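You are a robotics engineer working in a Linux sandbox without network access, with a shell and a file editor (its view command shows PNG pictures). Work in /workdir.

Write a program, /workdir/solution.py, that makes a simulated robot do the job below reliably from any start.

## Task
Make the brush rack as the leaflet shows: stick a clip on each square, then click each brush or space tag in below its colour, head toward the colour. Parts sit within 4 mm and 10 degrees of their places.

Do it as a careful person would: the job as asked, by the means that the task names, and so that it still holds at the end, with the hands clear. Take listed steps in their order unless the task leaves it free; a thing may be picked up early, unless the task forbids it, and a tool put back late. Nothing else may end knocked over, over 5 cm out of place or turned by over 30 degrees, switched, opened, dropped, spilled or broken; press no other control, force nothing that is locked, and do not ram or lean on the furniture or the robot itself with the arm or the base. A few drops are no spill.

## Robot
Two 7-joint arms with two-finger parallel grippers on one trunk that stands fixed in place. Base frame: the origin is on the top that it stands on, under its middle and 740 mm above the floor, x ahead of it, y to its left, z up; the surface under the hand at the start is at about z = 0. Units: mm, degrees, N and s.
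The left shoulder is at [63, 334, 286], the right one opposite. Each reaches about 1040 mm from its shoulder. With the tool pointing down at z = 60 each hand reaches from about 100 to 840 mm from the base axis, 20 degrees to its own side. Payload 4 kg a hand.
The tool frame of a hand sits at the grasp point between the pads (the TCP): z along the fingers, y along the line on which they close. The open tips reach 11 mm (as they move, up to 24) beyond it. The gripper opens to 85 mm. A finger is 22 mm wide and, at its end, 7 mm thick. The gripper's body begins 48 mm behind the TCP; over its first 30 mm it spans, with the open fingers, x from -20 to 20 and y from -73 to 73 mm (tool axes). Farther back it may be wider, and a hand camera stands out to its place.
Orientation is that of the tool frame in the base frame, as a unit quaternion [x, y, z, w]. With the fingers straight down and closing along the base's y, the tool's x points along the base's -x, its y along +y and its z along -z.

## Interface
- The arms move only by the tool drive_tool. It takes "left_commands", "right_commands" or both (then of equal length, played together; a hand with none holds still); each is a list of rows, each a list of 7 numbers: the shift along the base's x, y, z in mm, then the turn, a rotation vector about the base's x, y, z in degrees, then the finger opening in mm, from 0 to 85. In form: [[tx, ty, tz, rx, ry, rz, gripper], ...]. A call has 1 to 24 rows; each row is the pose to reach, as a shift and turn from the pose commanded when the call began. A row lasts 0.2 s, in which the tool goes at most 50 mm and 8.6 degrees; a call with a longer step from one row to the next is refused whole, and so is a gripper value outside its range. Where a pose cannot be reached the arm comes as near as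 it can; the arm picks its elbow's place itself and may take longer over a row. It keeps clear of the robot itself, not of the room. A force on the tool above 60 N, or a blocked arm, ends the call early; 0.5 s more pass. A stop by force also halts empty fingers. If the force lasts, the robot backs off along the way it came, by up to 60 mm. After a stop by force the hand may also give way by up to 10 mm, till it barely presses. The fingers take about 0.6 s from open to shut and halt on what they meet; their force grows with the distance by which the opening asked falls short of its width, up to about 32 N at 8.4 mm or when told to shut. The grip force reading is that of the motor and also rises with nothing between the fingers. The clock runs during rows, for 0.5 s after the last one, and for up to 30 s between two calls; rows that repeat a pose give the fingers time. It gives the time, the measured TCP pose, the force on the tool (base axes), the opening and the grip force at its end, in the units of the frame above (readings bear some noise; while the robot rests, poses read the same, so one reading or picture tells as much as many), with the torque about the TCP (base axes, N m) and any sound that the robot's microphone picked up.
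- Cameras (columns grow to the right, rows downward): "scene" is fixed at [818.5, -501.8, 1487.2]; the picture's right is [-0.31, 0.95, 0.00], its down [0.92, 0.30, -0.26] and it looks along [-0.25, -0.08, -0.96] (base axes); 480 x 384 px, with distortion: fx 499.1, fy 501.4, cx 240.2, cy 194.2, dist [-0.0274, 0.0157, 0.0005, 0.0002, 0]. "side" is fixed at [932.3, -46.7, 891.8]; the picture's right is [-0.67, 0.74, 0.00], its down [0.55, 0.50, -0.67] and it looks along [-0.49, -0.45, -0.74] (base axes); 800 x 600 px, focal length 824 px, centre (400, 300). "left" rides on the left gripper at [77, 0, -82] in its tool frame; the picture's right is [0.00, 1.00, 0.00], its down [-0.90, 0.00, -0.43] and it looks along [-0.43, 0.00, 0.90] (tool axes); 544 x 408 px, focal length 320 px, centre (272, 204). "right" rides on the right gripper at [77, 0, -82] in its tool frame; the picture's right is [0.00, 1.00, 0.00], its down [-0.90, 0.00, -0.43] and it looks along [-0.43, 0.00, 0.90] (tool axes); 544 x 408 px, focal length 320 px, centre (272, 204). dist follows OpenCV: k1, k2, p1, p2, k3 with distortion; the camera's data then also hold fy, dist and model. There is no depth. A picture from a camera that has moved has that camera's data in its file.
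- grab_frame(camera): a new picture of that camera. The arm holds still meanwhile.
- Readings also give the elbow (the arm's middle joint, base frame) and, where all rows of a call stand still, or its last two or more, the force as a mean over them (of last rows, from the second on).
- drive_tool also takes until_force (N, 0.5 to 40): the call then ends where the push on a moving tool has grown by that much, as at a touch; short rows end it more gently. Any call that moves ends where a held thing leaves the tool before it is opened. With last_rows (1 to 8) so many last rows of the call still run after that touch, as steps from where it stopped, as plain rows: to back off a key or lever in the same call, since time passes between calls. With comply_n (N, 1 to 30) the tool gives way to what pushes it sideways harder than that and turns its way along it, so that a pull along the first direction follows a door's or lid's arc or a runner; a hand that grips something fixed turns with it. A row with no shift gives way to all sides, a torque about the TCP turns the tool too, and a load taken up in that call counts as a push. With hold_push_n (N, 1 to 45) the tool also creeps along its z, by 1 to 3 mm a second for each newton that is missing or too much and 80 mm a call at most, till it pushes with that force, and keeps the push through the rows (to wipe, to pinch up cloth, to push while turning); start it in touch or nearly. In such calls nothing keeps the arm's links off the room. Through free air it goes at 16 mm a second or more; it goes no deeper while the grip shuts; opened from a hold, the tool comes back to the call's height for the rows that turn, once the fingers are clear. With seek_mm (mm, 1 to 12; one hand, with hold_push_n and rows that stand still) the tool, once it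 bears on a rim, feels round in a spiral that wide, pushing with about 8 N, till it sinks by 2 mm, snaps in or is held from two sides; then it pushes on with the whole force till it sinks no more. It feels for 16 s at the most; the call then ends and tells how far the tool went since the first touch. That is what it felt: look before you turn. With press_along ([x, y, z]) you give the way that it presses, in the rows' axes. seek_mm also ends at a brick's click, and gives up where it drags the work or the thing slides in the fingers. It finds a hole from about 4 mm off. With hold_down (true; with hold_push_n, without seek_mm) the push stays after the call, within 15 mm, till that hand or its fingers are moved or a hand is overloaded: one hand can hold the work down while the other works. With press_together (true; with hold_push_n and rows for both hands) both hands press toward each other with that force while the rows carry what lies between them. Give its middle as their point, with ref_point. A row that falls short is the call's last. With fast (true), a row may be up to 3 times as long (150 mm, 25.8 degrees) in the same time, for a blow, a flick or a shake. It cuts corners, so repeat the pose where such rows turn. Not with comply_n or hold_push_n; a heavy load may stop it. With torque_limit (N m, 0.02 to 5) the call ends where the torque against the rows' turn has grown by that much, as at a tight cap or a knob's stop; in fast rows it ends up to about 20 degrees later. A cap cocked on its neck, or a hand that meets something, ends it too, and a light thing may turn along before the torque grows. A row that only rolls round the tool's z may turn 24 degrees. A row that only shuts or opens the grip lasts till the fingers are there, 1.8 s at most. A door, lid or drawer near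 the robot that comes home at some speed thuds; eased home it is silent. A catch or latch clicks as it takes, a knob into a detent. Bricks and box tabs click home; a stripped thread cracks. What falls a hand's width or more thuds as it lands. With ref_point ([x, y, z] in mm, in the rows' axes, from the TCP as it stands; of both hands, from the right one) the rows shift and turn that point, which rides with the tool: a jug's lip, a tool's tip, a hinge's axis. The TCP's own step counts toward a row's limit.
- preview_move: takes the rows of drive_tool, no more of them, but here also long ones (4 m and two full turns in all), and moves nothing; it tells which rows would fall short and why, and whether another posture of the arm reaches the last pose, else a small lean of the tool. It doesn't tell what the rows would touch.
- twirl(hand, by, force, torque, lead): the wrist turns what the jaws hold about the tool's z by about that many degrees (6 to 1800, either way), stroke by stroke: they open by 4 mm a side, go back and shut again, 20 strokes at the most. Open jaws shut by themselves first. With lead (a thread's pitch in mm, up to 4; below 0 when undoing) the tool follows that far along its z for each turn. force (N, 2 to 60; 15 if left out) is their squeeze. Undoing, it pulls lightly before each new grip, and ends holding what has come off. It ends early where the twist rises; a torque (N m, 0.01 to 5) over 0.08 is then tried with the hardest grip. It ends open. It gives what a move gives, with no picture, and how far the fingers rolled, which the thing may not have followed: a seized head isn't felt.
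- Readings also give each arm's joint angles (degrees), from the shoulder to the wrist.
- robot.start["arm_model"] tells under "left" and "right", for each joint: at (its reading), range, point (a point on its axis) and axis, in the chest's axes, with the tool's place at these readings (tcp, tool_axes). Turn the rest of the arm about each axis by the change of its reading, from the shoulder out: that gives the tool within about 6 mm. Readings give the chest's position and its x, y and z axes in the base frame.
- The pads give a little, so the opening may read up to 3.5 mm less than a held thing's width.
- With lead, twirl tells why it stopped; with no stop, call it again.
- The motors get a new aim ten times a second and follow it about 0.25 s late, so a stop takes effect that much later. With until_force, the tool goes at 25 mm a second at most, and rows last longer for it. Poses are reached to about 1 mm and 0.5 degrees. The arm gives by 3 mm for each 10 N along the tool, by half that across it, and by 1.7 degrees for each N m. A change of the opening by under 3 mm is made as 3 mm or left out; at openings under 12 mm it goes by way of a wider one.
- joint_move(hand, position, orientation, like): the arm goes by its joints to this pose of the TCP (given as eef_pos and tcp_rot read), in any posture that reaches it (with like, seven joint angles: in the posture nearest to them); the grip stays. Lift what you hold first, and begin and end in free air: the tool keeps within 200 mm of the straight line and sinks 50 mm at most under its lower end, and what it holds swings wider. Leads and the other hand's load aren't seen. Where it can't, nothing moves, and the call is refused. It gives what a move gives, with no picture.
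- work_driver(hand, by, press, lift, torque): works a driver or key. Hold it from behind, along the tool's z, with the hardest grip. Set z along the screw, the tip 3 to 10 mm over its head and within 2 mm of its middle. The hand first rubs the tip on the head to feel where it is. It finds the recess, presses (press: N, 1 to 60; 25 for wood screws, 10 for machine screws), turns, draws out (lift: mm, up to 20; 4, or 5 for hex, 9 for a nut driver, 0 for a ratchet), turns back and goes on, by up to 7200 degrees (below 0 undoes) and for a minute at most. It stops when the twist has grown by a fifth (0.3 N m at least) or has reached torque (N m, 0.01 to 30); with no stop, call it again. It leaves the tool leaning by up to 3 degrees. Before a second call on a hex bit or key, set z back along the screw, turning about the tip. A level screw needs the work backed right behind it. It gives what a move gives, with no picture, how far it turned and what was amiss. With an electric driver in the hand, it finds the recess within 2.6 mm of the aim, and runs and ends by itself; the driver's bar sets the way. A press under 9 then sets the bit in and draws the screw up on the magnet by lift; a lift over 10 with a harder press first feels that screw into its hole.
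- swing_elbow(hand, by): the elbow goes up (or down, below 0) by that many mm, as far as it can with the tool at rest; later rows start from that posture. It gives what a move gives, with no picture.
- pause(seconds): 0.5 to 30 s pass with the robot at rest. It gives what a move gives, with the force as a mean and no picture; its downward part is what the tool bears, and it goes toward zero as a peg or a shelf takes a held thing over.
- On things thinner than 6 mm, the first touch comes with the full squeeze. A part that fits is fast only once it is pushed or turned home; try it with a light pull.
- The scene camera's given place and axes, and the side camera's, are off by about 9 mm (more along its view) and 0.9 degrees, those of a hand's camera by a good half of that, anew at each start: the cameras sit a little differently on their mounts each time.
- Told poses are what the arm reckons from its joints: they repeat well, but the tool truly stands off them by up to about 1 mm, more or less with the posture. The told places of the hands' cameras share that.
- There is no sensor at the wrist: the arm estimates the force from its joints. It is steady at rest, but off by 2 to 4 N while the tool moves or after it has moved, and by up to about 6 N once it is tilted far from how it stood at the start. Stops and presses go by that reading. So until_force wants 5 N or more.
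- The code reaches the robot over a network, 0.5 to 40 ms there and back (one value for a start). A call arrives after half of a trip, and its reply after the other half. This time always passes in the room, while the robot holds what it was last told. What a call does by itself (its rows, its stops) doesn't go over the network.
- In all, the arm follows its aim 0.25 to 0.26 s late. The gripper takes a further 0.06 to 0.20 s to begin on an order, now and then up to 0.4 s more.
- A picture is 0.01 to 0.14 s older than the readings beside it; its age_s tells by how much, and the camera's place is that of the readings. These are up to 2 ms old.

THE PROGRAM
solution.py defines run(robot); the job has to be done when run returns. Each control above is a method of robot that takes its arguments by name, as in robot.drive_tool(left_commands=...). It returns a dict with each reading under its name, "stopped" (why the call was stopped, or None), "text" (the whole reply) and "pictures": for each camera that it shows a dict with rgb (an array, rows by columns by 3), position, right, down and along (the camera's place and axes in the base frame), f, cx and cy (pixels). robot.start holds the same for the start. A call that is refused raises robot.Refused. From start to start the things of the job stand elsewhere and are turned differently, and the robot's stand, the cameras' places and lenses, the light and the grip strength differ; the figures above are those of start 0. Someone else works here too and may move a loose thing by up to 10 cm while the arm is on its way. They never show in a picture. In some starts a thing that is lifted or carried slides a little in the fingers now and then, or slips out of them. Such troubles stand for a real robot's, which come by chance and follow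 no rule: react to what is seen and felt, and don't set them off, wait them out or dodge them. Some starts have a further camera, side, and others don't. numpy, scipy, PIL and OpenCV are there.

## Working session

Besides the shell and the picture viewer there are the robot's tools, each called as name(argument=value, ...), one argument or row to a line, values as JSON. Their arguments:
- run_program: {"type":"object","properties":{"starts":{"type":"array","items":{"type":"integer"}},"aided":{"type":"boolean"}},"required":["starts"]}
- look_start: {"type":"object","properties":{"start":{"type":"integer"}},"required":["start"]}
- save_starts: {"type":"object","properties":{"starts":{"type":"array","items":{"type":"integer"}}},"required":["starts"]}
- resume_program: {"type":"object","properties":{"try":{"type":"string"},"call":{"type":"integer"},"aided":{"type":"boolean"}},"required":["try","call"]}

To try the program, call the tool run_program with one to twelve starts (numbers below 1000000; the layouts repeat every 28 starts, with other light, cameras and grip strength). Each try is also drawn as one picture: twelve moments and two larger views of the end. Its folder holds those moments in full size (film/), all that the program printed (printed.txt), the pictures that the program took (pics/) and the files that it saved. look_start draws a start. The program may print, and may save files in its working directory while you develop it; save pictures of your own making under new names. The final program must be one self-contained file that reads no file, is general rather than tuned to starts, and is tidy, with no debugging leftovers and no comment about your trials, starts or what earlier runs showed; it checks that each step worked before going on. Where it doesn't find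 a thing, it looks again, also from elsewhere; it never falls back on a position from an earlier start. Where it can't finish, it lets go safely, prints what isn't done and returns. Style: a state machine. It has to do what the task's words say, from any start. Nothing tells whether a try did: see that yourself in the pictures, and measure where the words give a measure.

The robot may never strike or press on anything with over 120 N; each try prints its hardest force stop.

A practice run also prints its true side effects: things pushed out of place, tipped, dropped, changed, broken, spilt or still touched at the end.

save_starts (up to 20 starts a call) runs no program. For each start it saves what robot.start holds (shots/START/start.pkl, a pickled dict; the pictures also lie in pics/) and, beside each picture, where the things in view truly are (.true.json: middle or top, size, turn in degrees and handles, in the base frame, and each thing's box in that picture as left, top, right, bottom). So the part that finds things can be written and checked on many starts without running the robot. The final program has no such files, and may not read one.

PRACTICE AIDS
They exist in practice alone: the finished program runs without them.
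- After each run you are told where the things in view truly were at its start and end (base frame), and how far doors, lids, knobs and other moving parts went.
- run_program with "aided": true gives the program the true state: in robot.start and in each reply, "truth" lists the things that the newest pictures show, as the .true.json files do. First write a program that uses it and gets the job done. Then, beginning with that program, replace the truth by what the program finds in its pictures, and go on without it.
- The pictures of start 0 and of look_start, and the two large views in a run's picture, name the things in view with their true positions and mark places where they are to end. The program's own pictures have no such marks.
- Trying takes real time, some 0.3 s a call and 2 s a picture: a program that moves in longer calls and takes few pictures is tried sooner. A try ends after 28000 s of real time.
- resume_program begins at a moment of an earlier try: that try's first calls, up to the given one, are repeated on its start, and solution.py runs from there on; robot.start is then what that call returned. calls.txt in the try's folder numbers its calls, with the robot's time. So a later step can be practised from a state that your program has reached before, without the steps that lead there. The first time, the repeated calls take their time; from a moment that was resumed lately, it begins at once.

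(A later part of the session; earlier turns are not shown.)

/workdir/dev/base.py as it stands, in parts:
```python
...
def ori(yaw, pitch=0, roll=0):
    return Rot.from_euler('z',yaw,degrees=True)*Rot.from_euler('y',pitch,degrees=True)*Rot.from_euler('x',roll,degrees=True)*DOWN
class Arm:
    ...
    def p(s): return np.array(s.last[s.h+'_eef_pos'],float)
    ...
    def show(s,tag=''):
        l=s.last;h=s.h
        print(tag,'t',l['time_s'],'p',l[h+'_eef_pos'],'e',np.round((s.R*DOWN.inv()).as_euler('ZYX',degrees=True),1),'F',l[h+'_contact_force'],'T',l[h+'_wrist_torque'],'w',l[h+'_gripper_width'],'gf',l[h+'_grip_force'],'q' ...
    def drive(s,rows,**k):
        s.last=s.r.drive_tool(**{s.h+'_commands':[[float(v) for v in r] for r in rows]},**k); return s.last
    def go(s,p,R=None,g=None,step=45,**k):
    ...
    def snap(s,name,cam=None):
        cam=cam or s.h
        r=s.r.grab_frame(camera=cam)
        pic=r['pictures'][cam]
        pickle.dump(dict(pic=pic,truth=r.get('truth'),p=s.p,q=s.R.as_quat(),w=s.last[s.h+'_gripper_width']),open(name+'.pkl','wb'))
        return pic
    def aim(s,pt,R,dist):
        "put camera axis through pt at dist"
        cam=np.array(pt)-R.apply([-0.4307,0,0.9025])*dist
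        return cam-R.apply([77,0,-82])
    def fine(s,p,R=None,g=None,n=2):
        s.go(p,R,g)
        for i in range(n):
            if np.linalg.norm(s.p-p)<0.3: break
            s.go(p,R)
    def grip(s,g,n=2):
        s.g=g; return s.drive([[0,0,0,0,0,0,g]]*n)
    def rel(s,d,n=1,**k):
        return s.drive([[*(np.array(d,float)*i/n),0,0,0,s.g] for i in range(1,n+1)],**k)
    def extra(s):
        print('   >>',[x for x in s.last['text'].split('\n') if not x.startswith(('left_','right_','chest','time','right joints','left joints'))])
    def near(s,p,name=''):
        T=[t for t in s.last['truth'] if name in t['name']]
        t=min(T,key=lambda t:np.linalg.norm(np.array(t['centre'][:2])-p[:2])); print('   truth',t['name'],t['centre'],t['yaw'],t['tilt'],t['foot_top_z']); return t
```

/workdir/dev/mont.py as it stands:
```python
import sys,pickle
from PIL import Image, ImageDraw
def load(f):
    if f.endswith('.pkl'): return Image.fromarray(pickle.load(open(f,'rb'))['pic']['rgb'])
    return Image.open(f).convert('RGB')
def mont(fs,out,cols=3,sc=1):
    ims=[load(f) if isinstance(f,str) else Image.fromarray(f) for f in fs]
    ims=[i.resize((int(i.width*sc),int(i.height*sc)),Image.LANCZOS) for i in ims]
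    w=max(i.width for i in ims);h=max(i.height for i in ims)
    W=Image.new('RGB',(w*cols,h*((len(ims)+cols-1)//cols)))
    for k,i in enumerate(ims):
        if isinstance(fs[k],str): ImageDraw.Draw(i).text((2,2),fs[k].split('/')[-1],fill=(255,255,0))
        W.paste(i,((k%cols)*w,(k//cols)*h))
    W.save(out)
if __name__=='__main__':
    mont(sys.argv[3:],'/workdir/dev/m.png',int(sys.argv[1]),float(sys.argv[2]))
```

```bash
cd /workdir/runs/007_start0; grep -v '>> \[\]' printed.txt | grep -v 'frame .332.0, -650.0, 15.0. 90.0 0 .8.0, 22.0' | sed 's/ q \[[^]]*\]//; s/ T \[[^]]*\]//; s/ e \[[^]]*\]//;s/truth adhesive brush//' | cut -c1-150 | awk '/^   *clip/{printf "%s",$0;next}{printf "\n%s",$0}'
```

```text
=== depth 4
touch t 64.5 p [310.2, -492.4, 45.8] F [-1.6, -1.1, 1.0] w 9.9 gf 31.5 stop stopped in row 15 (right hand): the force on the tool changed by as much a
   >> ["stopped in row 15 (right hand): the force on the tool changed by as much as was asked; the commanded pose now lies on the row's line, as far a
press t 65.8 p [310.2, -492.4, 45.8] F [-3.4, -0.1, 11.1] w 9.9 gf 32.1 stop None []
hold t 68.3 p [310.2, -492.4, 45.8] F [-3.2, -0.2, 11.3] w 9.9 gf 31.4 stop None []    clip [310.0, -493.0, 24.0] -90.0 0 [17.0, 31.0]
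relax t 69.6 p [310.2, -492.4, 45.8] F [-1.9, -1.0, 0.8] w 9.9 gf 31.8 stop None []
pull t 70.7 p [310.5, -492.5, 46.9] F [-1.6, -1.0, 0.3] w 9.9 gf 32.1 stop None []    clip [310.0, -493.0, 25.0] -90.0 0 [18.0, 32.0]
pull t 71.8 p [310.3, -492.5, 47.8] F [-1.7, -1.2, 0.3] w 9.9 gf 31.7 stop None []    clip [310.0, -493.0, 26.0] -90.0 0 [19.0, 33.0]
pull t 72.9 p [310.5, -492.5, 48.7] F [-1.5, -1.1, 0.4] w 9.9 gf 32.0 stop None []    clip [310.0, -493.0, 27.0] -90.0 0 [20.0, 34.0]
pull t 74.0 p [310.5, -492.5, 49.8] F [-1.3, -1.2, -0.3] w 9.9 gf 32.0 stop None []    clip [310.0, -493.0, 28.0] -90.0 0 [21.0, 34.0]
pull t 75.1 p [310.5, -492.5, 50.6] F [-1.4, -0.9, 0.1] w 9.9 gf 31.5 stop None []    clip [310.0, -493.0, 29.0] -90.0 0 [22.0, 35.0]
pull t 76.2 p [310.4, -492.5, 51.6] F [-1.2, -0.9, 0.1] w 9.9 gf 31.6 stop None []    clip [311.0, -493.0, 30.0] -90.0 0 [23.0, 36.0]
pull t 77.3 p [310.4, -492.6, 52.6] F [-1.0, -0.6, 0.0] w 9.9 gf 31.6 stop None []    clip [311.0, -493.0, 31.0] -90.0 0 [24.0, 37.0]
=== depth 8
touch t 79.6 p [310.3, -492.2, 45.9] F [-1.0, 0.6, 0.7] w 9.9 gf 31.8 stop stopped in row 9 (right hand): the force on the tool changed by as much as 
   >> ["stopped in row 9 (right hand): the force on the tool changed by as much as was asked; the commanded pose now lies on the row's line, as far al
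press t 81.7 p [310.3, -492.2, 45.9] F [-3.9, 2.3, 21.9] w 9.9 gf 31.6 stop None []
hold t 84.2 p [310.4, -492.2, 45.9] F [-3.9, 2.4, 21.8] w 9.9 gf 31.9 stop None []    clip [311.0, -493.0, 24.0] -90.0 0 [17.0, 31.0]
relax t 85.5 p [310.4, -492.3, 45.9] F [-0.8, 0.5, 0.8] w 9.9 gf 32.3 stop None []
pull t 86.6 p [310.4, -492.3, 45.9] F [-0.7, 0.6, -2.6] w 9.9 gf 31.6 stop None []    clip [310.0, -493.0, 24.0] -90.0 0 [17.0, 31.0]
pull t 87.7 p [310.5, -492.4, 47.9] F [-0.9, 0.4, 0.2] w 9.9 gf 31.9 stop None []    clip [311.0, -493.0, 26.0] -90.0 0 [19.0, 33.0]
pull t 88.8 p [310.6, -492.6, 48.9] F [-1.1, 0.9, -0.5] w 9.9 gf 31.9 stop None []    clip [311.0, -493.0, 27.0] -90.0 0 [20.0, 34.0]
pull t 89.9 p [310.6, -492.5, 49.9] F [-1.7, 0.8, -0.3] w 9.9 gf 31.3 stop None []    clip [311.0, -493.0, 28.0] -90.0 0 [21.0, 35.0]
pull t 91.0 p [310.6, -492.4, 50.8] F [-1.6, 0.4, -0.4] w 9.9 gf 31.7 stop None []    clip [311.0, -493.0, 29.0] -90.0 0 [22.0, 36.0]
pull t 92.1 p [310.7, -492.5, 51.6] F [-1.6, 0.4, -0.4] w 9.9 gf 31.9 stop None []    clip [311.0, -493.0, 30.0] -90.0 0 [23.0, 36.0]
pull t 93.2 p [310.7, -492.5, 52.8] F [-1.7, 0.5, -0.2] w 9.9 gf 31.4 stop None []    clip [311.0, -493.0, 31.0] -90.0 0 [24.0, 37.0]
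=== depth 12
touch t 95.5 p [310.9, -492.5, 46.0] F [-2.1, 0.1, 1.6] w 9.9 gf 31.4 stop stopped in row 9 (right hand): the force on the tool changed by as much as 
   >> ["stopped in row 9 (right hand): the force on the tool changed by as much as was asked; the commanded pose now lies on the row's line, as far al
press t 98.3 p [310.9, -492.5, 45.5] F [-6.5, 2.4, 32.0] w 9.9 gf 31.7 stop None []
hold t 100.9 p [310.9, -492.5, 44.9] F [-6.2, 2.3, 30.8] w 9.9 gf 31.8 stop None []    clip [311.0, -493.0, 24.0] -90.0 0 [17.0, 31.0]
relax t 102.2 p [310.9, -492.5, 44.9] F [-2.1, -0.2, -1.4] w 9.9 gf 31.8 stop None []
pull t 103.3 p [310.9, -492.5, 46.8] F [-2.5, 0.1, 0.8] w 9.9 gf 31.9 stop None []    clip [311.0, -493.0, 26.0] -90.0 0 [19.0, 33.0]
pull t 104.4 p [310.8, -492.6, 47.7] F [-2.2, -0.1, 0.6] w 9.9 gf 31.9 stop None []    clip [311.0, -493.0, 27.0] -90.0 0 [20.0, 34.0]
pull t 105.5 p [310.9, -492.5, 48.9] F [-2.1, 0.0, 0.7] w 9.9 gf 31.5 stop None []    clip [311.0, -493.0, 28.0] -90.0 0 [21.0, 34.0]
pull t 106.6 p [310.8, -492.6, 49.8] F [-2.3, 0.1, 0.5] w 9.9 gf 31.7 stop None []    clip [311.0, -493.0, 29.0] -90.0 0 [22.0, 35.0]
pull t 107.7 p [311.0, -492.5, 50.7] F [-2.4, -0.3, 0.6] w 9.9 gf 32.3 stop None []    clip [311.0, -493.0, 30.0] -90.0 0 [23.0, 36.0]
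pull t 108.8 p [311.1, -492.5, 51.7] F [-2.4, -0.1, 0.7] w 9.9 gf 32.0 stop None []    clip [311.0, -493.0, 31.0] -90.0 0 [24.0, 37.0]
pull t 109.9 p [310.9, -492.6, 52.6] F [-2.6, 0.4, 0.3] w 9.9 gf 31.8 stop None []    clip [311.0, -493.0, 32.0] -90.0 0 [25.0, 38.0]
=== depth 17
touch t 112.0 p [310.6, -492.5, 44.8] F [-1.5, -1.0, 0.8] w 9.9 gf 31.6 stop stopped in row 8 (right hand): the force on the tool changed by as much a
   >> ["stopped in row 8 (right hand): the force on the tool changed by as much as was asked; the commanded pose now lies on the row's line, as far al
press t 116.0 p [310.8, -492.6, 43.8] F [-7.1, 2.5, 42.7] w 9.9 gf 32.0 stop None []
hold t 118.5 p [310.8, -492.6, 43.6] F [-7.0, 2.3, 41.8] w 9.9 gf 31.6 stop None []    clip [311.0, -493.0, 24.0] -90.0 0 [17.0, 30.0]
relax t 119.9 p [310.6, -492.4, 45.2] F [-1.7, -0.6, 0.3] w 9.9 gf 31.6 stop None []
pull t 121.0 p [310.7, -492.4, 46.1] F [-1.9, -0.5, 0.1] w 9.9 gf 31.7 stop None []    clip [311.0, -493.0, 26.0] -90.0 0 [20.0, 33.0]
pull t 122.1 p [310.6, -492.5, 47.3] F [-1.5, -0.1, 0.2] w 9.9 gf 31.4 stop None []    clip [311.0, -493.0, 27.0] -90.0 0 [20.0, 34.0]
pull t 123.2 p [310.7, -492.6, 48.0] F [-1.1, -0.1, 0.4] w 9.9 gf 31.5 stop None []    clip [311.0, -493.0, 28.0] -90.0 0 [21.0, 35.0]
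pull t 124.3 p [310.6, -492.5, 48.9] F [-1.2, -0.6, -0.1] w 9.9 gf 31.6 stop None []    clip [311.0, -493.0, 29.0] -90.0 0 [22.0, 36.0]
pull t 125.4 p [310.6, -492.4, 49.9] F [-1.1, 0.0, -0.1] w 9.9 gf 31.3 stop None []    clip [311.0, -493.0, 30.0] -90.0 0 [23.0, 37.0]
pull t 126.5 p [310.7, -492.6, 50.7] F [-1.5, -0.3, -0.4] w 9.9 gf 32.1 stop None []    clip [311.0, -493.0, 31.0] -90.0 0 [24.0, 38.0]
pull t 127.6 p [310.6, -492.5, 51.8] F [-1.5, 0.1, -0.4] w 9.9 gf 31.8 stop None []    clip [311.0, -493.0, 32.0] -90.0 0 [25.0, 39.0]
 t 132.5 p [310.2, -491.9, 84.3] F [-0.2, -1.2, -0.2] w 30.4 gf 0.0 stop None []    clip [311.0, -492.0, 24.0] -90.0 0 [17.0, 31.0]
```

```bash
cd /workdir; cat > dev/pr.sh <<'E'
grep -v '>> \[\]' $1/printed.txt | grep -v '>> \["stopped in row [0-9]* (right hand): the force on the tool changed by as much as was asked; the commanded pose now lies on the row.s line, as far along as the tool got"\]' | sed 's/ q \[[^]]*\]//; s/truth adhesive brush//; s/stopped in row.*as was asked.*got/TOUCH/; s/stop None \[\]//' | cut -c1-220
E
sed -i "s/np.round((s.R\*DOWN.inv()).as_euler('ZYX',degrees=True),1)/np.round((s.R*DOWN.inv()).as_euler('ZYX',degrees=True),1).tolist()/" dev/base.py
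cat dev/base.py > solution.py; cat >> solution.py <<'E'
def run(robot):
    a=Arm(robot); a.g=0
    for d in [5,6,7,10]:
        print('=== depth',d)
        a.rel([0,0,-25],20,until_force=6); a.show('touch'); a.extra(); z=a.p[2]
        a.rel([0,0,-d],d); a.show('press'); a.extra()
        a.rel([0,0,d-1],6); a.show('relax'); a.extra()
        for i in range(20):
            a.drive([[0,0,.25,0,0,0,0]]*4); a.show('pull'); a.extra()
            if a.p[2]>z+.4: break
        a.rel([0,0,5],1)
    a.rel([0,0,-25],20,until_force=6)
    a.rel([0,0,-10],10); a.show('press'); a.extra()
    a.rel([0,0,8],4); a.show('relax'); a.extra()
    a.grip(20); a.extra(); a.show()
    for i in range(20):
        a.drive([[.5 if i else 4,0,0,0,0,0,20]]*3); a.show('push'); a.extra(); t=a.near(a.p)
        if t['centre'][0]>312: break
    a.near(a.p,'frame')
    print(' '*3000)
E
```

```text
(no output)
```

resume_program(
  try="006_start0",
  call=50,
  aided=true,
)

```text
start 0: the program ran to its end; ended at 182 s after 88 calls; force stops 0; side effects: rack clip is still touched; picture: runs/008_start0/film.png
truly, at the start (base frame, mm): beaded brush frame middle [332.0, -650.0, 15.0], turned 90.0 degrees; adhesive brush clip middle [491.0, -943.0, 15.0], turned 127.0 degrees; adhesive brush clip middle [413.0, -893.0, 15.0], turned -115.0 degrees; adhesive brush clip middle [527.0, -585.0, 15.0], turned 73.0 degrees; adhesive brush clip middle [540.0, -808.0, 15.0], turned 171.0 degrees; adhesive brush clip middle [544.0, -870.0, 15.0], turned 155.0 degrees; adhesive brush clip middle [498.0, -875.0, 15.0], turned -105.0 degrees; adhesive brush clip middle [500.0, -530.0, 15.0], turned 90.0 degrees; adhesive brush clip middle [417.0, -409.0, 15.0], turned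 -58.0 degrees; ink brush middle [434.0, -226.0, 18.0], turned 164.0 degrees; space tag middle [528.0, -396.0, 14.0], turned -94.0 degrees; ink brush middle [248.0, -1049.0, 20.0], turned 69.0 degrees; ink brush middle [419.0, -345.0, 20.0], turned 94.0 degrees; space tag middle [447.0, -973.0, 14.0], turned 176.0 degrees; ink brush middle [410.0, -1084.0, 17.0], turned 104.0 degrees; ink brush middle [242.0, -230.0, 19.0], turned 96.0 degrees
truly, at the end (base frame, mm): beaded brush frame middle [333.0, -650.0, 15.0], turned 90.0 degrees; adhesive brush clip middle [491.0, -943.0, 15.0], turned 127.0 degrees; adhesive brush clip middle [413.0, -893.0, 15.0], turned -115.0 degrees; adhesive brush clip middle [527.0, -585.0, 15.0], turned 73.0 degrees; adhesive brush clip middle [540.0, -808.0, 15.0], turned 171.0 degrees; adhesive brush clip middle [544.0, -870.0, 15.0], turned 155.0 degrees; adhesive brush clip middle [498.0, -875.0, 15.0], turned -105.0 degrees; adhesive brush clip middle [500.0, -530.0, 15.0], turned 90.0 degrees; adhesive brush clip middle [313.0, -492.0, 24.0], turned -91.0 degrees; ink brush middle [434.0, -226.0, 18.0], turned 164.0 degrees; space tag middle [528.0, -396.0, 14.0], turned -94.0 degrees; ink brush middle [246.0, -1050.0, 19.0], turned 69.0 degrees; ink brush middle [419.0, -345.0, 20.0], turned 94.0 degrees; space tag middle [447.0, -973.0, 14.0], turned 176.0 degrees; ink brush middle [410.0, -1084.0, 17.0], turned 104.0 degrees; ink brush middle [242.0, -230.0, 19.0], turned 96.0 degrees
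```

```bash
cd /workdir; sh dev/pr.sh runs/008_start0 | sed 's/ e \[[^]]*\]//'
```

```text
=== depth 5
touch t 64.5 p [310.3, -492.4, 45.7] F [-1.6, -1.1, 1.0] T [0.3, -0.3, 0.17] w 9.9 gf 32.0 stop TOUCH []
press t 66.0 p [310.3, -492.4, 45.7] F [-3.7, 0.1, 13.9] T [0.31, -0.29, 0.16] w 9.9 gf 31.3 
relax t 67.7 p [310.3, -492.4, 45.7] F [-2.1, -0.8, 3.8] T [0.29, -0.32, 0.16] w 9.9 gf 32.1 
pull t 69.0 p [310.3, -492.4, 45.7] F [-2.1, -0.8, 3.7] T [0.3, -0.31, 0.16] w 9.9 gf 31.8 
pull t 70.3 p [310.3, -492.4, 45.7] F [-2.0, -0.7, 3.5] T [0.29, -0.32, 0.17] w 9.9 gf 32.0 
pull t 71.6 p [310.3, -492.4, 45.7] F [-2.2, -0.7, 3.7] T [0.28, -0.34, 0.16] w 9.9 gf 31.7 
pull t 72.9 p [310.3, -492.4, 45.7] F [-2.0, -0.9, 0.7] T [0.26, -0.37, 0.16] w 9.9 gf 31.3 
pull t 74.2 p [310.3, -492.4, 45.7] F [-1.8, -0.7, 0.6] T [0.25, -0.34, 0.16] w 9.9 gf 31.8 
pull t 75.5 p [310.3, -492.4, 45.7] F [-1.7, -0.7, 0.5] T [0.24, -0.32, 0.16] w 9.9 gf 32.1 
pull t 76.8 p [310.3, -492.4, 45.7] F [-1.8, -1.0, 0.5] T [0.29, -0.34, 0.17] w 9.9 gf 32.0 
pull t 78.1 p [310.3, -492.4, 45.7] F [-1.6, -0.8, 0.6] T [0.27, -0.31, 0.16] w 9.9 gf 32.2 
pull t 79.4 p [310.3, -492.4, 45.7] F [-1.3, -1.1, -2.7] T [0.27, -0.3, 0.16] w 9.9 gf 32.0 
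pull t 80.7 p [310.3, -492.4, 45.7] F [-1.7, -0.7, -2.8] T [0.24, -0.33, 0.16] w 9.9 gf 31.5 
pull t 82.0 p [310.3, -492.4, 45.7] F [-1.7, -0.9, -2.7] T [0.27, -0.33, 0.16] w 9.9 gf 31.6 
pull t 83.3 p [310.3, -492.4, 45.7] F [-1.7, -0.9, -2.9] T [0.26, -0.32, 0.16] w 9.9 gf 31.3 
pull t 84.7 p [310.3, -492.4, 45.7] F [-1.8, -0.9, -2.7] T [0.26, -0.35, 0.16] w 9.9 gf 31.6 
pull t 86.0 p [310.3, -492.4, 47.9] F [-1.9, -0.3, -0.1] T [0.1, -0.37, 0.06] w 9.9 gf 31.9 
=== depth 6
touch t 88.9 p [310.6, -492.4, 45.5] F [-1.6, -0.6, 0.4] T [0.07, -0.37, 0.14] w 9.9 gf 31.7 stop TOUCH []
press t 90.6 p [310.6, -492.4, 45.5] F [-3.9, 0.4, 16.2] T [0.16, -0.29, 0.13] w 9.9 gf 31.7 
relax t 92.3 p [310.6, -492.4, 45.5] F [-2.2, -0.3, 3.5] T [0.07, -0.37, 0.14] w 9.9 gf 31.5 
pull t 93.6 p [310.6, -492.4, 45.5] F [-2.3, -0.5, 3.3] T [0.09, -0.39, 0.14] w 9.9 gf 31.7 
pull t 94.9 p [310.6, -492.4, 45.5] F [-2.0, -0.8, 3.3] T [0.13, -0.34, 0.14] w 9.9 gf 31.9 
pull t 96.2 p [310.6, -492.4, 45.5] F [-2.1, -0.4, 3.3] T [0.09, -0.35, 0.14] w 9.9 gf 31.9 
pull t 97.5 p [310.6, -492.4, 45.5] F [-1.8, -0.6, 0.5] T [0.07, -0.36, 0.14] w 9.9 gf 31.4 
pull t 98.8 p [310.6, -492.4, 45.5] F [-1.8, -0.6, 0.5] T [0.09, -0.37, 0.14] w 9.9 gf 31.9 
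pull t 100.1 p [310.6, -492.4, 45.5] F [-1.7, -0.9, 0.3] T [0.12, -0.35, 0.13] w 9.9 gf 31.5 
pull t 101.4 p [310.6, -492.4, 45.5] F [-1.7, -0.6, 0.4] T [0.09, -0.34, 0.14] w 9.9 gf 31.5 
pull t 102.7 p [310.6, -492.4, 45.5] F [-1.8, -0.6, 0.7] T [0.07, -0.36, 0.14] w 9.9 gf 31.6 
pull t 104.0 p [310.6, -492.4, 45.5] F [-1.7, -0.8, -2.8] T [0.09, -0.39, 0.14] w 9.9 gf 31.9 
pull t 105.3 p [310.6, -492.4, 45.5] F [-1.6, -0.8, -2.9] T [0.1, -0.35, 0.13] w 9.9 gf 32.4 
pull t 106.6 p [310.6, -492.4, 45.5] F [-1.8, -0.6, -2.8] T [0.07, -0.38, 0.13] w 9.9 gf 31.7 
pull t 108.0 p [310.6, -492.4, 45.5] F [-1.9, -0.6, -2.9] T [0.06, -0.39, 0.14] w 9.9 gf 31.3 
pull t 109.2 p [310.6, -492.4, 45.5] F [-1.6, -0.7, -2.7] T [0.09, -0.34, 0.14] w 9.9 gf 32.0 
pull t 110.5 p [310.7, -492.5, 47.7] F [-1.6, -0.7, 0.0] T [0.04, -0.23, -0.03] w 9.9 gf 31.5 
=== depth 7
touch t 113.5 p [310.4, -492.7, 45.8] F [-1.0, -0.1, 1.4] T [-0.05, -0.1, 0.13] w 9.9 gf 31.8 stop TOUCH []
press t 115.4 p [310.5, -492.7, 45.8] F [-3.5, 1.6, 19.9] T [-0.02, 0.01, 0.13] w 9.9 gf 32.0 
relax t 117.1 p [310.5, -492.7, 45.8] F [-1.5, 0.1, 4.5] T [-0.04, -0.09, 0.13] w 9.9 gf 31.6 
pull t 118.4 p [310.5, -492.7, 45.8] F [-1.3, 0.0, 4.1] T [-0.03, -0.06, 0.13] w 9.9 gf 31.8 
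pull t 119.7 p [310.5, -492.7, 45.8] F [-1.2, 0.3, 4.1] T [-0.06, -0.05, 0.14] w 9.9 gf 32.2 
pull t 121.0 p [310.5, -492.7, 45.8] F [-1.5, 0.0, 4.2] T [-0.02, -0.09, 0.13] w 9.9 gf 32.3 
pull t 122.3 p [310.5, -492.7, 45.8] F [-0.9, -0.1, 1.3] T [-0.03, -0.06, 0.13] w 9.9 gf 32.0 
pull t 123.6 p [310.5, -492.7, 45.8] F [-1.1, -0.1, 1.3] T [-0.03, -0.08, 0.13] w 9.9 gf 31.5 
pull t 124.9 p [310.5, -492.7, 45.8] F [-1.2, 0.0, 1.2] T [-0.04, -0.1, 0.13] w 9.9 gf 31.6 
pull t 126.2 p [310.5, -492.7, 45.8] F [-1.2, 0.0, 1.4] T [-0.05, -0.11, 0.13] w 9.9 gf 31.9 
pull t 127.5 p [310.5, -492.7, 45.8] F [-0.9, -0.1, 1.4] T [-0.04, -0.07, 0.14] w 9.9 gf 31.7 
pull t 128.8 p [310.5, -492.7, 45.8] F [-0.8, -0.3, -1.8] T [-0.03, -0.08, 0.14] w 9.9 gf 31.9 
pull t 130.1 p [310.5, -492.7, 45.8] F [-1.0, -0.1, -1.9] T [-0.05, -0.1, 0.14] w 9.9 gf 31.3 
pull t 131.4 p [310.5, -492.7, 45.8] F [-1.0, -0.3, -1.9] T [-0.01, -0.08, 0.13] w 9.9 gf 31.8 
pull t 132.7 p [310.5, -492.7, 45.8] F [-1.0, 0.0, -2.1] T [-0.06, -0.09, 0.13] w 9.9 gf 31.8 
pull t 134.0 p [310.5, -492.7, 45.8] F [-0.9, 0.1, -2.1] T [-0.07, -0.07, 0.14] w 9.9 gf 31.9 
pull t 135.3 p [310.8, -492.5, 47.9] F [-1.1, 0.1, 0.5] T [0.02, -0.16, 0.01] w 9.9 gf 32.3 
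=== depth 10
touch t 138.2 p [310.6, -492.3, 45.8] F [-1.9, -0.1, 0.5] T [-0.06, -0.37, 0.17] w 9.9 gf 32.0 stop TOUCH []
press t 140.7 p [310.6, -492.3, 45.7] F [-5.5, 2.4, 27.1] T [-0.03, -0.26, 0.17] w 9.9 gf 32.1 
relax t 142.4 p [310.6, -492.4, 45.7] F [-2.3, 0.5, 3.2] T [-0.1, -0.34, 0.17] w 9.9 gf 31.8 
pull t 143.7 p [310.6, -492.4, 45.7] F [-2.3, 0.4, 3.1] T [-0.06, -0.37, 0.17] w 9.9 gf 31.7 
pull t 145.0 p [310.6, -492.4, 45.7] F [-2.3, 0.4, 3.2] T [-0.08, -0.36, 0.17] w 9.9 gf 32.1 
pull t 146.3 p [310.6, -492.4, 45.7] F [-2.2, 0.5, 3.3] T [-0.09, -0.35, 0.17] w 9.9 gf 31.9 
pull t 147.6 p [310.6, -492.4, 45.8] F [-1.9, 0.5, 0.4] T [-0.09, -0.35, 0.17] w 9.9 gf 31.9 
pull t 148.9 p [310.6, -492.4, 45.8] F [-2.0, 0.3, 0.4] T [-0.05, -0.35, 0.17] w 9.9 gf 31.8 
pull t 150.2 p [310.6, -492.4, 45.8] F [-1.9, 0.3, 0.2] T [-0.05, -0.34, 0.18] w 9.9 gf 32.0 
pull t 151.5 p [310.6, -492.4, 45.8] F [-2.1, 0.4, 0.3] T [-0.07, -0.37, 0.18] w 9.9 gf 31.5 
pull t 152.8 p [310.6, -492.4, 45.8] F [-1.9, 0.4, 0.3] T [-0.07, -0.36, 0.18] w 9.9 gf 31.5 
pull t 154.1 p [310.6, -492.4, 45.8] F [-1.7, 0.4, -2.9] T [-0.07, -0.35, 0.19] w 9.9 gf 31.7 
pull t 155.4 p [310.6, -492.4, 45.8] F [-1.8, 0.5, -3.0] T [-0.09, -0.34, 0.18] w 9.9 gf 32.3 
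pull t 156.7 p [310.6, -492.4, 45.8] F [-1.8, 0.4, -2.9] T [-0.07, -0.34, 0.18] w 9.9 gf 31.9 
pull t 158.0 p [310.6, -492.4, 45.8] F [-1.9, 0.1, -2.9] T [-0.02, -0.34, 0.19] w 9.9 gf 32.2 
pull t 159.3 p [310.6, -492.4, 45.8] F [-1.9, 0.3, -3.0] T [-0.04, -0.35, 0.2] w 9.9 gf 32.4 
pull t 160.6 p [310.7, -492.4, 47.7] F [-2.2, 0.2, -0.4] T [-0.06, -0.31, 0.05] w 9.9 gf 31.4 
press t 166.0 p [310.6, -491.9, 45.6] F [-5.8, 2.3, 26.3] T [0.02, -0.26, 0.1] w 9.9 gf 32.0 
relax t 167.3 p [310.6, -491.9, 45.6] F [-2.9, 0.6, 5.4] T [-0.04, -0.38, 0.1] w 9.9 gf 31.9 
 t 168.8 p [310.6, -492.0, 45.5] F [-2.1, 0.0, -0.2] T [0.01, -0.38, 0.11] w 20.3 gf 0.1 
push t 169.9 p [314.4, -491.8, 44.1] F [-2.9, 0.5, 0.4] T [-0.12, -0.48, 0.14] w 20.3 gf 0.3 
    clip [311.0, -492.0, 24.0] -90.0 0 [17.0, 31.0]
push t 171.0 p [314.4, -491.8, 44.1] F [-2.8, 0.6, 0.2] T [-0.12, -0.49, 0.14] w 20.3 gf 0.1 
    clip [311.0, -492.0, 24.0] -90.0 0 [17.0, 31.0]
push t 172.1 p [315.7, -492.5, 43.8] F [-2.1, 0.1, 0.0] T [-0.09, -0.3, 0.13] w 20.3 gf 0.1 
    clip [311.0, -492.0, 24.0] -90.0 0 [17.0, 31.0]
push t 173.2 p [315.8, -492.5, 43.8] F [-2.1, 0.2, 0.4] T [-0.1, -0.29, 0.12] w 20.3 gf 0.0 
    clip [311.0, -492.0, 24.0] -90.0 0 [17.0, 31.0]
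push t 174.3 p [316.2, -492.2, 43.8] F [-4.1, -0.3, 0.5] T [-0.14, -0.24, 0.12] w 20.3 gf 0.8 
    clip [311.0, -492.0, 24.0] -90.0 0 [17.0, 31.0]
push t 175.4 p [316.3, -492.2, 43.7] F [-4.2, -0.3, 0.3] T [-0.12, -0.21, 0.13] w 20.3 gf 1.6 
    clip [311.0, -492.0, 24.0] -90.0 0 [17.0, 31.0]
push t 176.6 p [316.4, -492.2, 43.7] F [-5.1, -0.8, 0.7] T [-0.13, -0.22, 0.12] w 20.8 gf 1.9 
    clip [311.0, -492.0, 24.0] -90.0 0 [17.0, 31.0]
push t 177.7 p [316.4, -492.2, 43.7] F [-4.8, -0.9, 0.5] T [-0.11, -0.2, 0.12] w 20.8 gf 1.0 
    clip [311.0, -492.0, 24.0] -90.0 0 [17.0, 31.0]
push t 178.8 p [317.0, -492.4, 43.8] F [-5.6, 0.1, 1.3] T [-0.16, -0.15, 0.07] w 20.8 gf 1.7 
    clip [312.0, -492.0, 24.0] -90.0 0 [17.0, 31.0]
push t 179.9 p [317.0, -492.4, 43.8] F [-5.2, -0.1, 1.0] T [-0.12, -0.11, 0.06] w 20.8 gf 1.5 
    clip [312.0, -492.0, 24.0] -90.0 0 [17.0, 31.0]
push t 181.0 p [317.7, -492.4, 44.0] F [-5.4, 0.1, 1.5] T [-0.11, -0.1, 0.09] w 20.8 gf 1.8 
    clip [312.0, -492.0, 24.0] -90.0 0 [17.0, 31.0]
push t 182.1 p [318.4, -492.2, 44.2] F [-5.5, 0.3, 1.5] T [-0.15, -0.08, 0.04] w 20.8 gf 1.4 
    clip [313.0, -492.0, 24.0] -91.0 0 [17.0, 31.0]
   truth beaded brush frame [333.0, -650.0, 15.0] 90.0 0 [8.0, 22.0]
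                                                                                                                                                                                                                            
```

```bash
cd /workdir; cat dev/base.py > solution.py; cat >> solution.py <<'E'
def clip(a,p,yaw,y):
    R=ori(yaw)
    a.go([*a.p[:2],110]); a.go([*p,110],R,30)
    a.fine([*p,37],R,30); a.grip(0); a.rel([0,0,60],3)
    a.go([310,y,90],ori(90)); a.fine([310,y,52],ori(90))
    a.rel([0,0,-12],10,until_force=6); a.rel([0,0,-9],5); a.show('press'); a.rel([0,0,8],3); a.grip(20); a.rel([0,0,50],3); return a.near(a.p)
def run(robot):
    a=Arm(robot)
    b=Arm(robot,'left')
    a.go([400,-650,300],ori(90)); a.show()
    t1=clip(a,[417,-409],122,-492.5)
    t2=clip(a,[500,-530],90,-582.5)
    R=ori(-90+360,-50)
    b.go([500,0,250],ori(90)); b.go([400,0,250],ori(180)); b.go([330,0,250],ori(270)); b.show()
    a.last=b.last
    ax=np.array([-np.sin(np.radians(94)),np.cos(np.radians(94))])
    p=np.array([419,-345])+ax*-30
    a.go([*p,110],ori(184),40); a.fine([*p,33.5],ori(184)); a.snap('pre'); a.grip(0); a.show('grip'); a.near(a.p,'ink'); a.rel([0,0,70],4); a.show('lift'); a.snap('lift'); a.near(a.p,'ink')
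    a.go([357.7,-492.5,100],ori(180))
    b.last=a.last
    b.go([330,-250,250],R); b.go(b.aim([330,-492,25],R,260),R); b.show()
    a.last=b.last
    a.fine([357.7,-492.5,58],ori(180)); a.show(); a.snap('above'); a.snap('above_l','left'); a.near(a.p,'ink')
    for i in range(22):
        a.rel([0,0,-1.1]); a.show('down'); a.extra(); a.near(a.p,'ink')
        if i%5==4: a.snap('d%02d'%i,'left')
    a.rel([0,0,5]); a.show()
    a.grip(35); a.extra(); a.rel([0,0,50],3); a.near(a.p,'ink'); a.near(a.p,'clip');a.snap('end'); a.snap('end_l','left')
    print(' '*3000)
E
```

```text
(no output)
```

run_program(
  starts=[0],
  aided=true,
)

```text
start 0: the program ran to its end; ended at 85 s after 83 calls; force stops 0; side effects: none; picture: runs/009_start0/film.png
truly, at the start (base frame, mm): beaded brush frame middle [332.0, -650.0, 15.0], turned 90.0 degrees; adhesive brush clip middle [491.0, -943.0, 15.0], turned 127.0 degrees; adhesive brush clip middle [413.0, -893.0, 15.0], turned -115.0 degrees; adhesive brush clip middle [527.0, -585.0, 15.0], turned 73.0 degrees; adhesive brush clip middle [540.0, -808.0, 15.0], turned 171.0 degrees; adhesive brush clip middle [544.0, -870.0, 15.0], turned 155.0 degrees; adhesive brush clip middle [498.0, -875.0, 15.0], turned -105.0 degrees; adhesive brush clip middle [500.0, -530.0, 15.0], turned 90.0 degrees; adhesive brush clip middle [417.0, -409.0, 15.0], turned -58.0 degrees; ink brush middle [434.0, -226.0, 18.0], turned 164.0 degrees; space tag middle [528.0, -396.0, 14.0], turned -94.0 degrees; ink brush middle [248.0, -1049.0, 20.0], turned 69.0 degrees; ink brush middle [419.0, -345.0, 20.0], turned 94.0 degrees; space tag middle [447.0, -973.0, 14.0], turned 176.0 degrees; ink brush middle [410.0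, -1084.0, 17.0], turned 104.0 degrees; ink brush middle [242.0, -230.0, 19.0], turned 96.0 degrees
truly, at the end (base frame, mm): beaded brush frame middle [332.0, -650.0, 15.0], turned 90.0 degrees; adhesive brush clip middle [491.0, -943.0, 15.0], turned 127.0 degrees; adhesive brush clip middle [413.0, -893.0, 15.0], turned -115.0 degrees; adhesive brush clip middle [527.0, -585.0, 15.0], turned 73.0 degrees; adhesive brush clip middle [540.0, -808.0, 15.0], turned 171.0 degrees; adhesive brush clip middle [544.0, -870.0, 15.0], turned 155.0 degrees; adhesive brush clip middle [498.0, -875.0, 15.0], turned -105.0 degrees; adhesive brush clip middle [311.0, -583.0, 24.0], turned 90.0 degrees; adhesive brush clip middle [309.0, -494.0, 24.0], turned -90.0 degrees; ink brush middle [434.0, -226.0, 18.0], turned 164.0 degrees; space tag middle [528.0, -396.0, 14.0], turned -94.0 degrees; ink brush middle [247.0, -1050.0, 19.0], turned 69.0 degrees; ink brush middle [327.0, -494.0, 30.0], turned 89.0 degrees; space tag middle [447.0, -973.0, 14.0], turned 176.0 degrees; ink brush middle [410.0, -1084.0, 17.0], turned 104.0 degrees; ink brush middle [242.0, -230.0, 19.0], turned 96.0 degrees
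```

```bash
cd /workdir; sh dev/pr.sh runs/009_start0 | awk '/^   *truth/{printf "%s",$0;next}{printf "\n%s",$0}'; cd runs/009_start0;  python3 ../../dev/mont.py 3 1.2 pre.pkl lift.pkl above.pkl above_l.pkl d04.pkl d09.pkl d19.pkl end*.pkl
```

```text
 t 3.0 p [400.1, -650.3, 299.7] e [90.1, 0.0, 0.0] F [-1.4, -0.9, -0.8] T [0.06, -0.21, 0.02] w 85.3 gf 0.1 
press t 18.3 p [309.5, -493.0, 45.1] e [89.6, 0.2, -0.1] F [-3.6, 1.9, 21.7] T [-0.13, 0.04, 0.13] w 9.9 gf 32.2 
    clip [309.0, -494.0, 24.0] -91.0 0 [17.0, 31.0]
press t 36.6 p [311.0, -582.5, 45.2] e [90.0, -0.2, -0.4] F [-3.6, 1.3, 21.2] T [0.19, -0.08, 0.08] w 9.9 gf 32.2 
    clip [311.0, -583.0, 24.0] 90.0 0 [17.0, 31.0]
 t 48.9 p [330.3, -0.6, 250.9] e [-90.2, -0.0, -0.2] F [-0.8, -1.4, -2.2] T [0.25, -0.12, -0.17] w 85.3 gf 0.0 
grip t 55.5 p [449.2, -342.4, 33.5] e [-176.0, 0.1, -0.3] F [-2.3, 1.0, 0.3] T [-0.16, -0.26, -0.04] w 19.2 gf 31.8    truth ink brush [418.0, -345.0, 20.0] 94.0 0 [8.0, 32.0]
lift t 56.8 p [448.6, -342.5, 104.6] e [-176.0, 0.1, -0.3] F [-0.9, -0.5, 0.1] T [0.09, -0.08, -0.06] w 19.2 gf 32.0    truth ink brush [418.0, -345.0, 91.0] 94.0 0 [79.0, 103.0]
 t 62.6 p [329.2, -353.3, 96.5] e [-89.8, -50.4, -0.3] F [-2.0, -0.7, -1.4] T [-0.24, -0.21, 0.13] w 85.3 gf 0.1 
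 t 65.4 p [357.4, -492.7, 57.9] e [-179.9, 0.1, 0.5] F [-0.9, 0.0, -0.3] T [0.02, -0.24, -0.05] w 19.2 gf 31.8    truth ink brush [326.0, -493.0, 44.0] 91.0 1 [32.0, 56.0]
down t 66.2 p [358.1, -492.6, 56.7] e [-179.9, 0.1, 0.5] F [-1.1, 0.1, -0.3] T [-0.05, -0.18, 0.02] w 19.2 gf 32.2    truth ink brush [327.0, -493.0, 43.0] 91.0 1 [31.0, 55.0]
down t 66.9 p [358.0, -492.2, 55.8] e [-179.9, 0.1, 0.5] F [-1.2, -0.3, 0.0] T [0.02, -0.13, 0.1] w 19.2 gf 32.0    truth ink brush [327.0, -493.0, 42.0] 91.0 1 [30.0, 54.0]
down t 67.6 p [357.9, -492.4, 54.7] e [-179.9, 0.1, 0.5] F [-1.7, -0.3, -0.5] T [0.04, -0.17, 0.07] w 19.2 gf 31.6    truth ink brush [327.0, -493.0, 41.0] 91.0 1 [29.0, 53.0]
down t 68.3 p [357.8, -492.4, 53.6] e [-179.9, 0.1, 0.5] F [-1.7, -0.6, -0.2] T [0.1, -0.24, 0.02] w 19.2 gf 32.1    truth ink brush [327.0, -493.0, 40.0] 91.0 1 [28.0, 52.0]
down t 69.0 p [357.8, -492.4, 52.2] e [-179.9, 0.1, 0.5] F [-1.7, -0.2, -0.2] T [0.02, -0.24, 0.07] w 19.2 gf 31.9    truth ink brush [327.0, -493.0, 39.0] 91.0 1 [27.0, 51.0]
down t 69.7 p [357.8, -492.2, 51.3] e [-179.9, 0.1, 0.5] F [-1.7, -0.2, -0.6] T [0.02, -0.19, 0.15] w 19.2 gf 31.6    truth ink brush [327.0, -493.0, 37.0] 91.0 1 [25.0, 49.0]
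down t 70.4 p [357.8, -491.9, 50.0] e [-179.9, 0.1, 0.5] F [-1.9, -0.9, -0.5] T [0.14, -0.26, 0.09] w 19.2 gf 31.4    truth ink brush [327.0, -492.0, 36.0] 91.0 1 [24.0, 48.0]
down t 71.1 p [358.0, -493.1, 48.7] e [-179.9, 0.1, 0.5] F [-1.9, -0.9, -0.5] T [0.2, -0.25, 0.02] w 19.2 gf 31.3    truth ink brush [327.0, -493.0, 35.0] 91.0 1 [23.0, 47.0]
down t 71.8 p [358.0, -493.0, 47.7] e [-179.9, 0.1, 0.5] F [-1.7, -1.3, -0.7] T [0.29, -0.18, 0.15] w 19.2 gf 31.4    truth ink brush [327.0, -493.0, 34.0] 91.0 1 [22.0, 46.0]
down t 72.5 p [358.1, -493.1, 46.7] e [-179.8, 0.1, 0.5] F [-1.9, -2.0, -0.1] T [0.2, -0.34, 0.2] w 19.2 gf 31.3    truth ink brush [327.0, -494.0, 33.0] 91.0 1 [21.0, 45.0]
down t 73.4 p [357.9, -493.4, 45.8] e [-179.8, 0.1, 0.5] F [-1.6, -3.3, 0.4] T [0.21, -0.33, 0.21] w 19.2 gf 31.5    truth ink brush [327.0, -494.0, 32.0] 91.0 1 [20.0, 44.0]
down t 74.1 p [357.8, -492.9, 44.6] e [-179.9, 0.1, 0.5] F [-1.7, -1.3, 0.6] T [0.3, -0.33, 0.02] w 19.2 gf 31.8    truth ink brush [327.0, -493.0, 31.0] 91.0 1 [19.0, 43.0]
down t 74.8 p [357.9, -493.0, 43.5] e [-179.9, -0.0, 0.5] F [-1.7, -0.8, 1.2] T [0.16, -0.23, 0.08] w 19.2 gf 31.6    truth ink brush [327.0, -493.0, 30.0] 91.0 1 [18.0, 42.0]
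down t 75.5 p [357.9, -493.0, 43.1] e [-179.9, -0.1, 0.5] F [-1.8, -1.0, 2.4] T [0.2, -0.17, 0.08] w 19.2 gf 32.5    truth ink brush [327.0, -493.0, 30.0] 91.0 1 [17.0, 42.0]
down t 76.2 p [357.9, -493.2, 42.5] e [-179.9, -0.0, 0.5] F [-2.1, -0.7, 5.5] T [0.19, -0.18, 0.14] w 19.2 gf 31.8    truth ink brush [327.0, -493.0, 30.0] 90.0 1 [16.0, 43.0]
down t 76.9 p [357.9, -493.2, 42.5] e [-179.9, -0.0, 0.5] F [-2.6, -0.3, 6.6] T [0.18, -0.23, 0.14] w 19.2 gf 32.4    truth ink brush [327.0, -493.0, 30.0] 90.0 1 [16.0, 43.0]
down t 77.6 p [358.0, -493.2, 42.4] e [-179.9, 0.1, 0.5] F [-3.1, 0.1, 9.1] T [0.16, -0.22, 0.14] w 19.2 gf 32.4    truth ink brush [327.0, -493.0, 30.0] 90.0 1 [16.0, 43.0]
down t 78.3 p [358.0, -493.2, 42.4] e [-179.8, 0.2, 0.5] F [-3.6, 0.2, 11.4] T [0.19, -0.24, 0.15] w 19.2 gf 31.2    truth ink brush [327.0, -493.0, 30.0] 90.0 1 [16.0, 43.0]
down t 79.0 p [358.1, -493.2, 42.4] e [-179.9, 0.3, 0.6] F [-4.0, -0.9, 13.6] T [0.16, -0.28, 0.14] w 19.2 gf 32.1    truth ink brush [327.0, -493.0, 30.0] 90.0 1 [16.0, 43.0]
down t 79.7 p [358.2, -493.2, 42.4] e [-179.9, 0.3, 0.6] F [-4.5, -1.0, 15.9] T [0.22, -0.31, 0.13] w 19.2 gf 32.3    truth ink brush [327.0, -493.0, 30.0] 90.0 1 [16.0, 43.0]
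down t 80.5 p [358.3, -493.2, 42.2] e [-179.9, 0.5, 0.6] F [-5.5, -0.4, 21.5] T [0.18, -0.33, 0.13] w 19.2 gf 31.6    truth ink brush [328.0, -494.0, 30.0] 90.0 1 [17.0, 43.0]
down t 81.2 p [358.3, -493.2, 41.9] e [-179.9, 0.6, 0.7] F [-4.0, 0.2, 22.0] T [0.19, -0.3, 0.11] w 19.2 gf 31.6    truth ink brush [328.0, -494.0, 30.0] 90.0 2 [16.0, 43.0]
 t 81.8 p [358.4, -493.2, 42.0] e [-179.9, 0.5, 0.6] F [-1.6, -0.8, 8.2] T [0.16, -0.26, 0.1] w 19.2 gf 31.9    truth ink brush [327.0, -494.0, 30.0] 89.0 0 [18.0, 42.0]
    clip [309.0, -494.0, 24.0] -90.0 0 [17.0, 31.0]
                                                                                                                                                                                                                            
```

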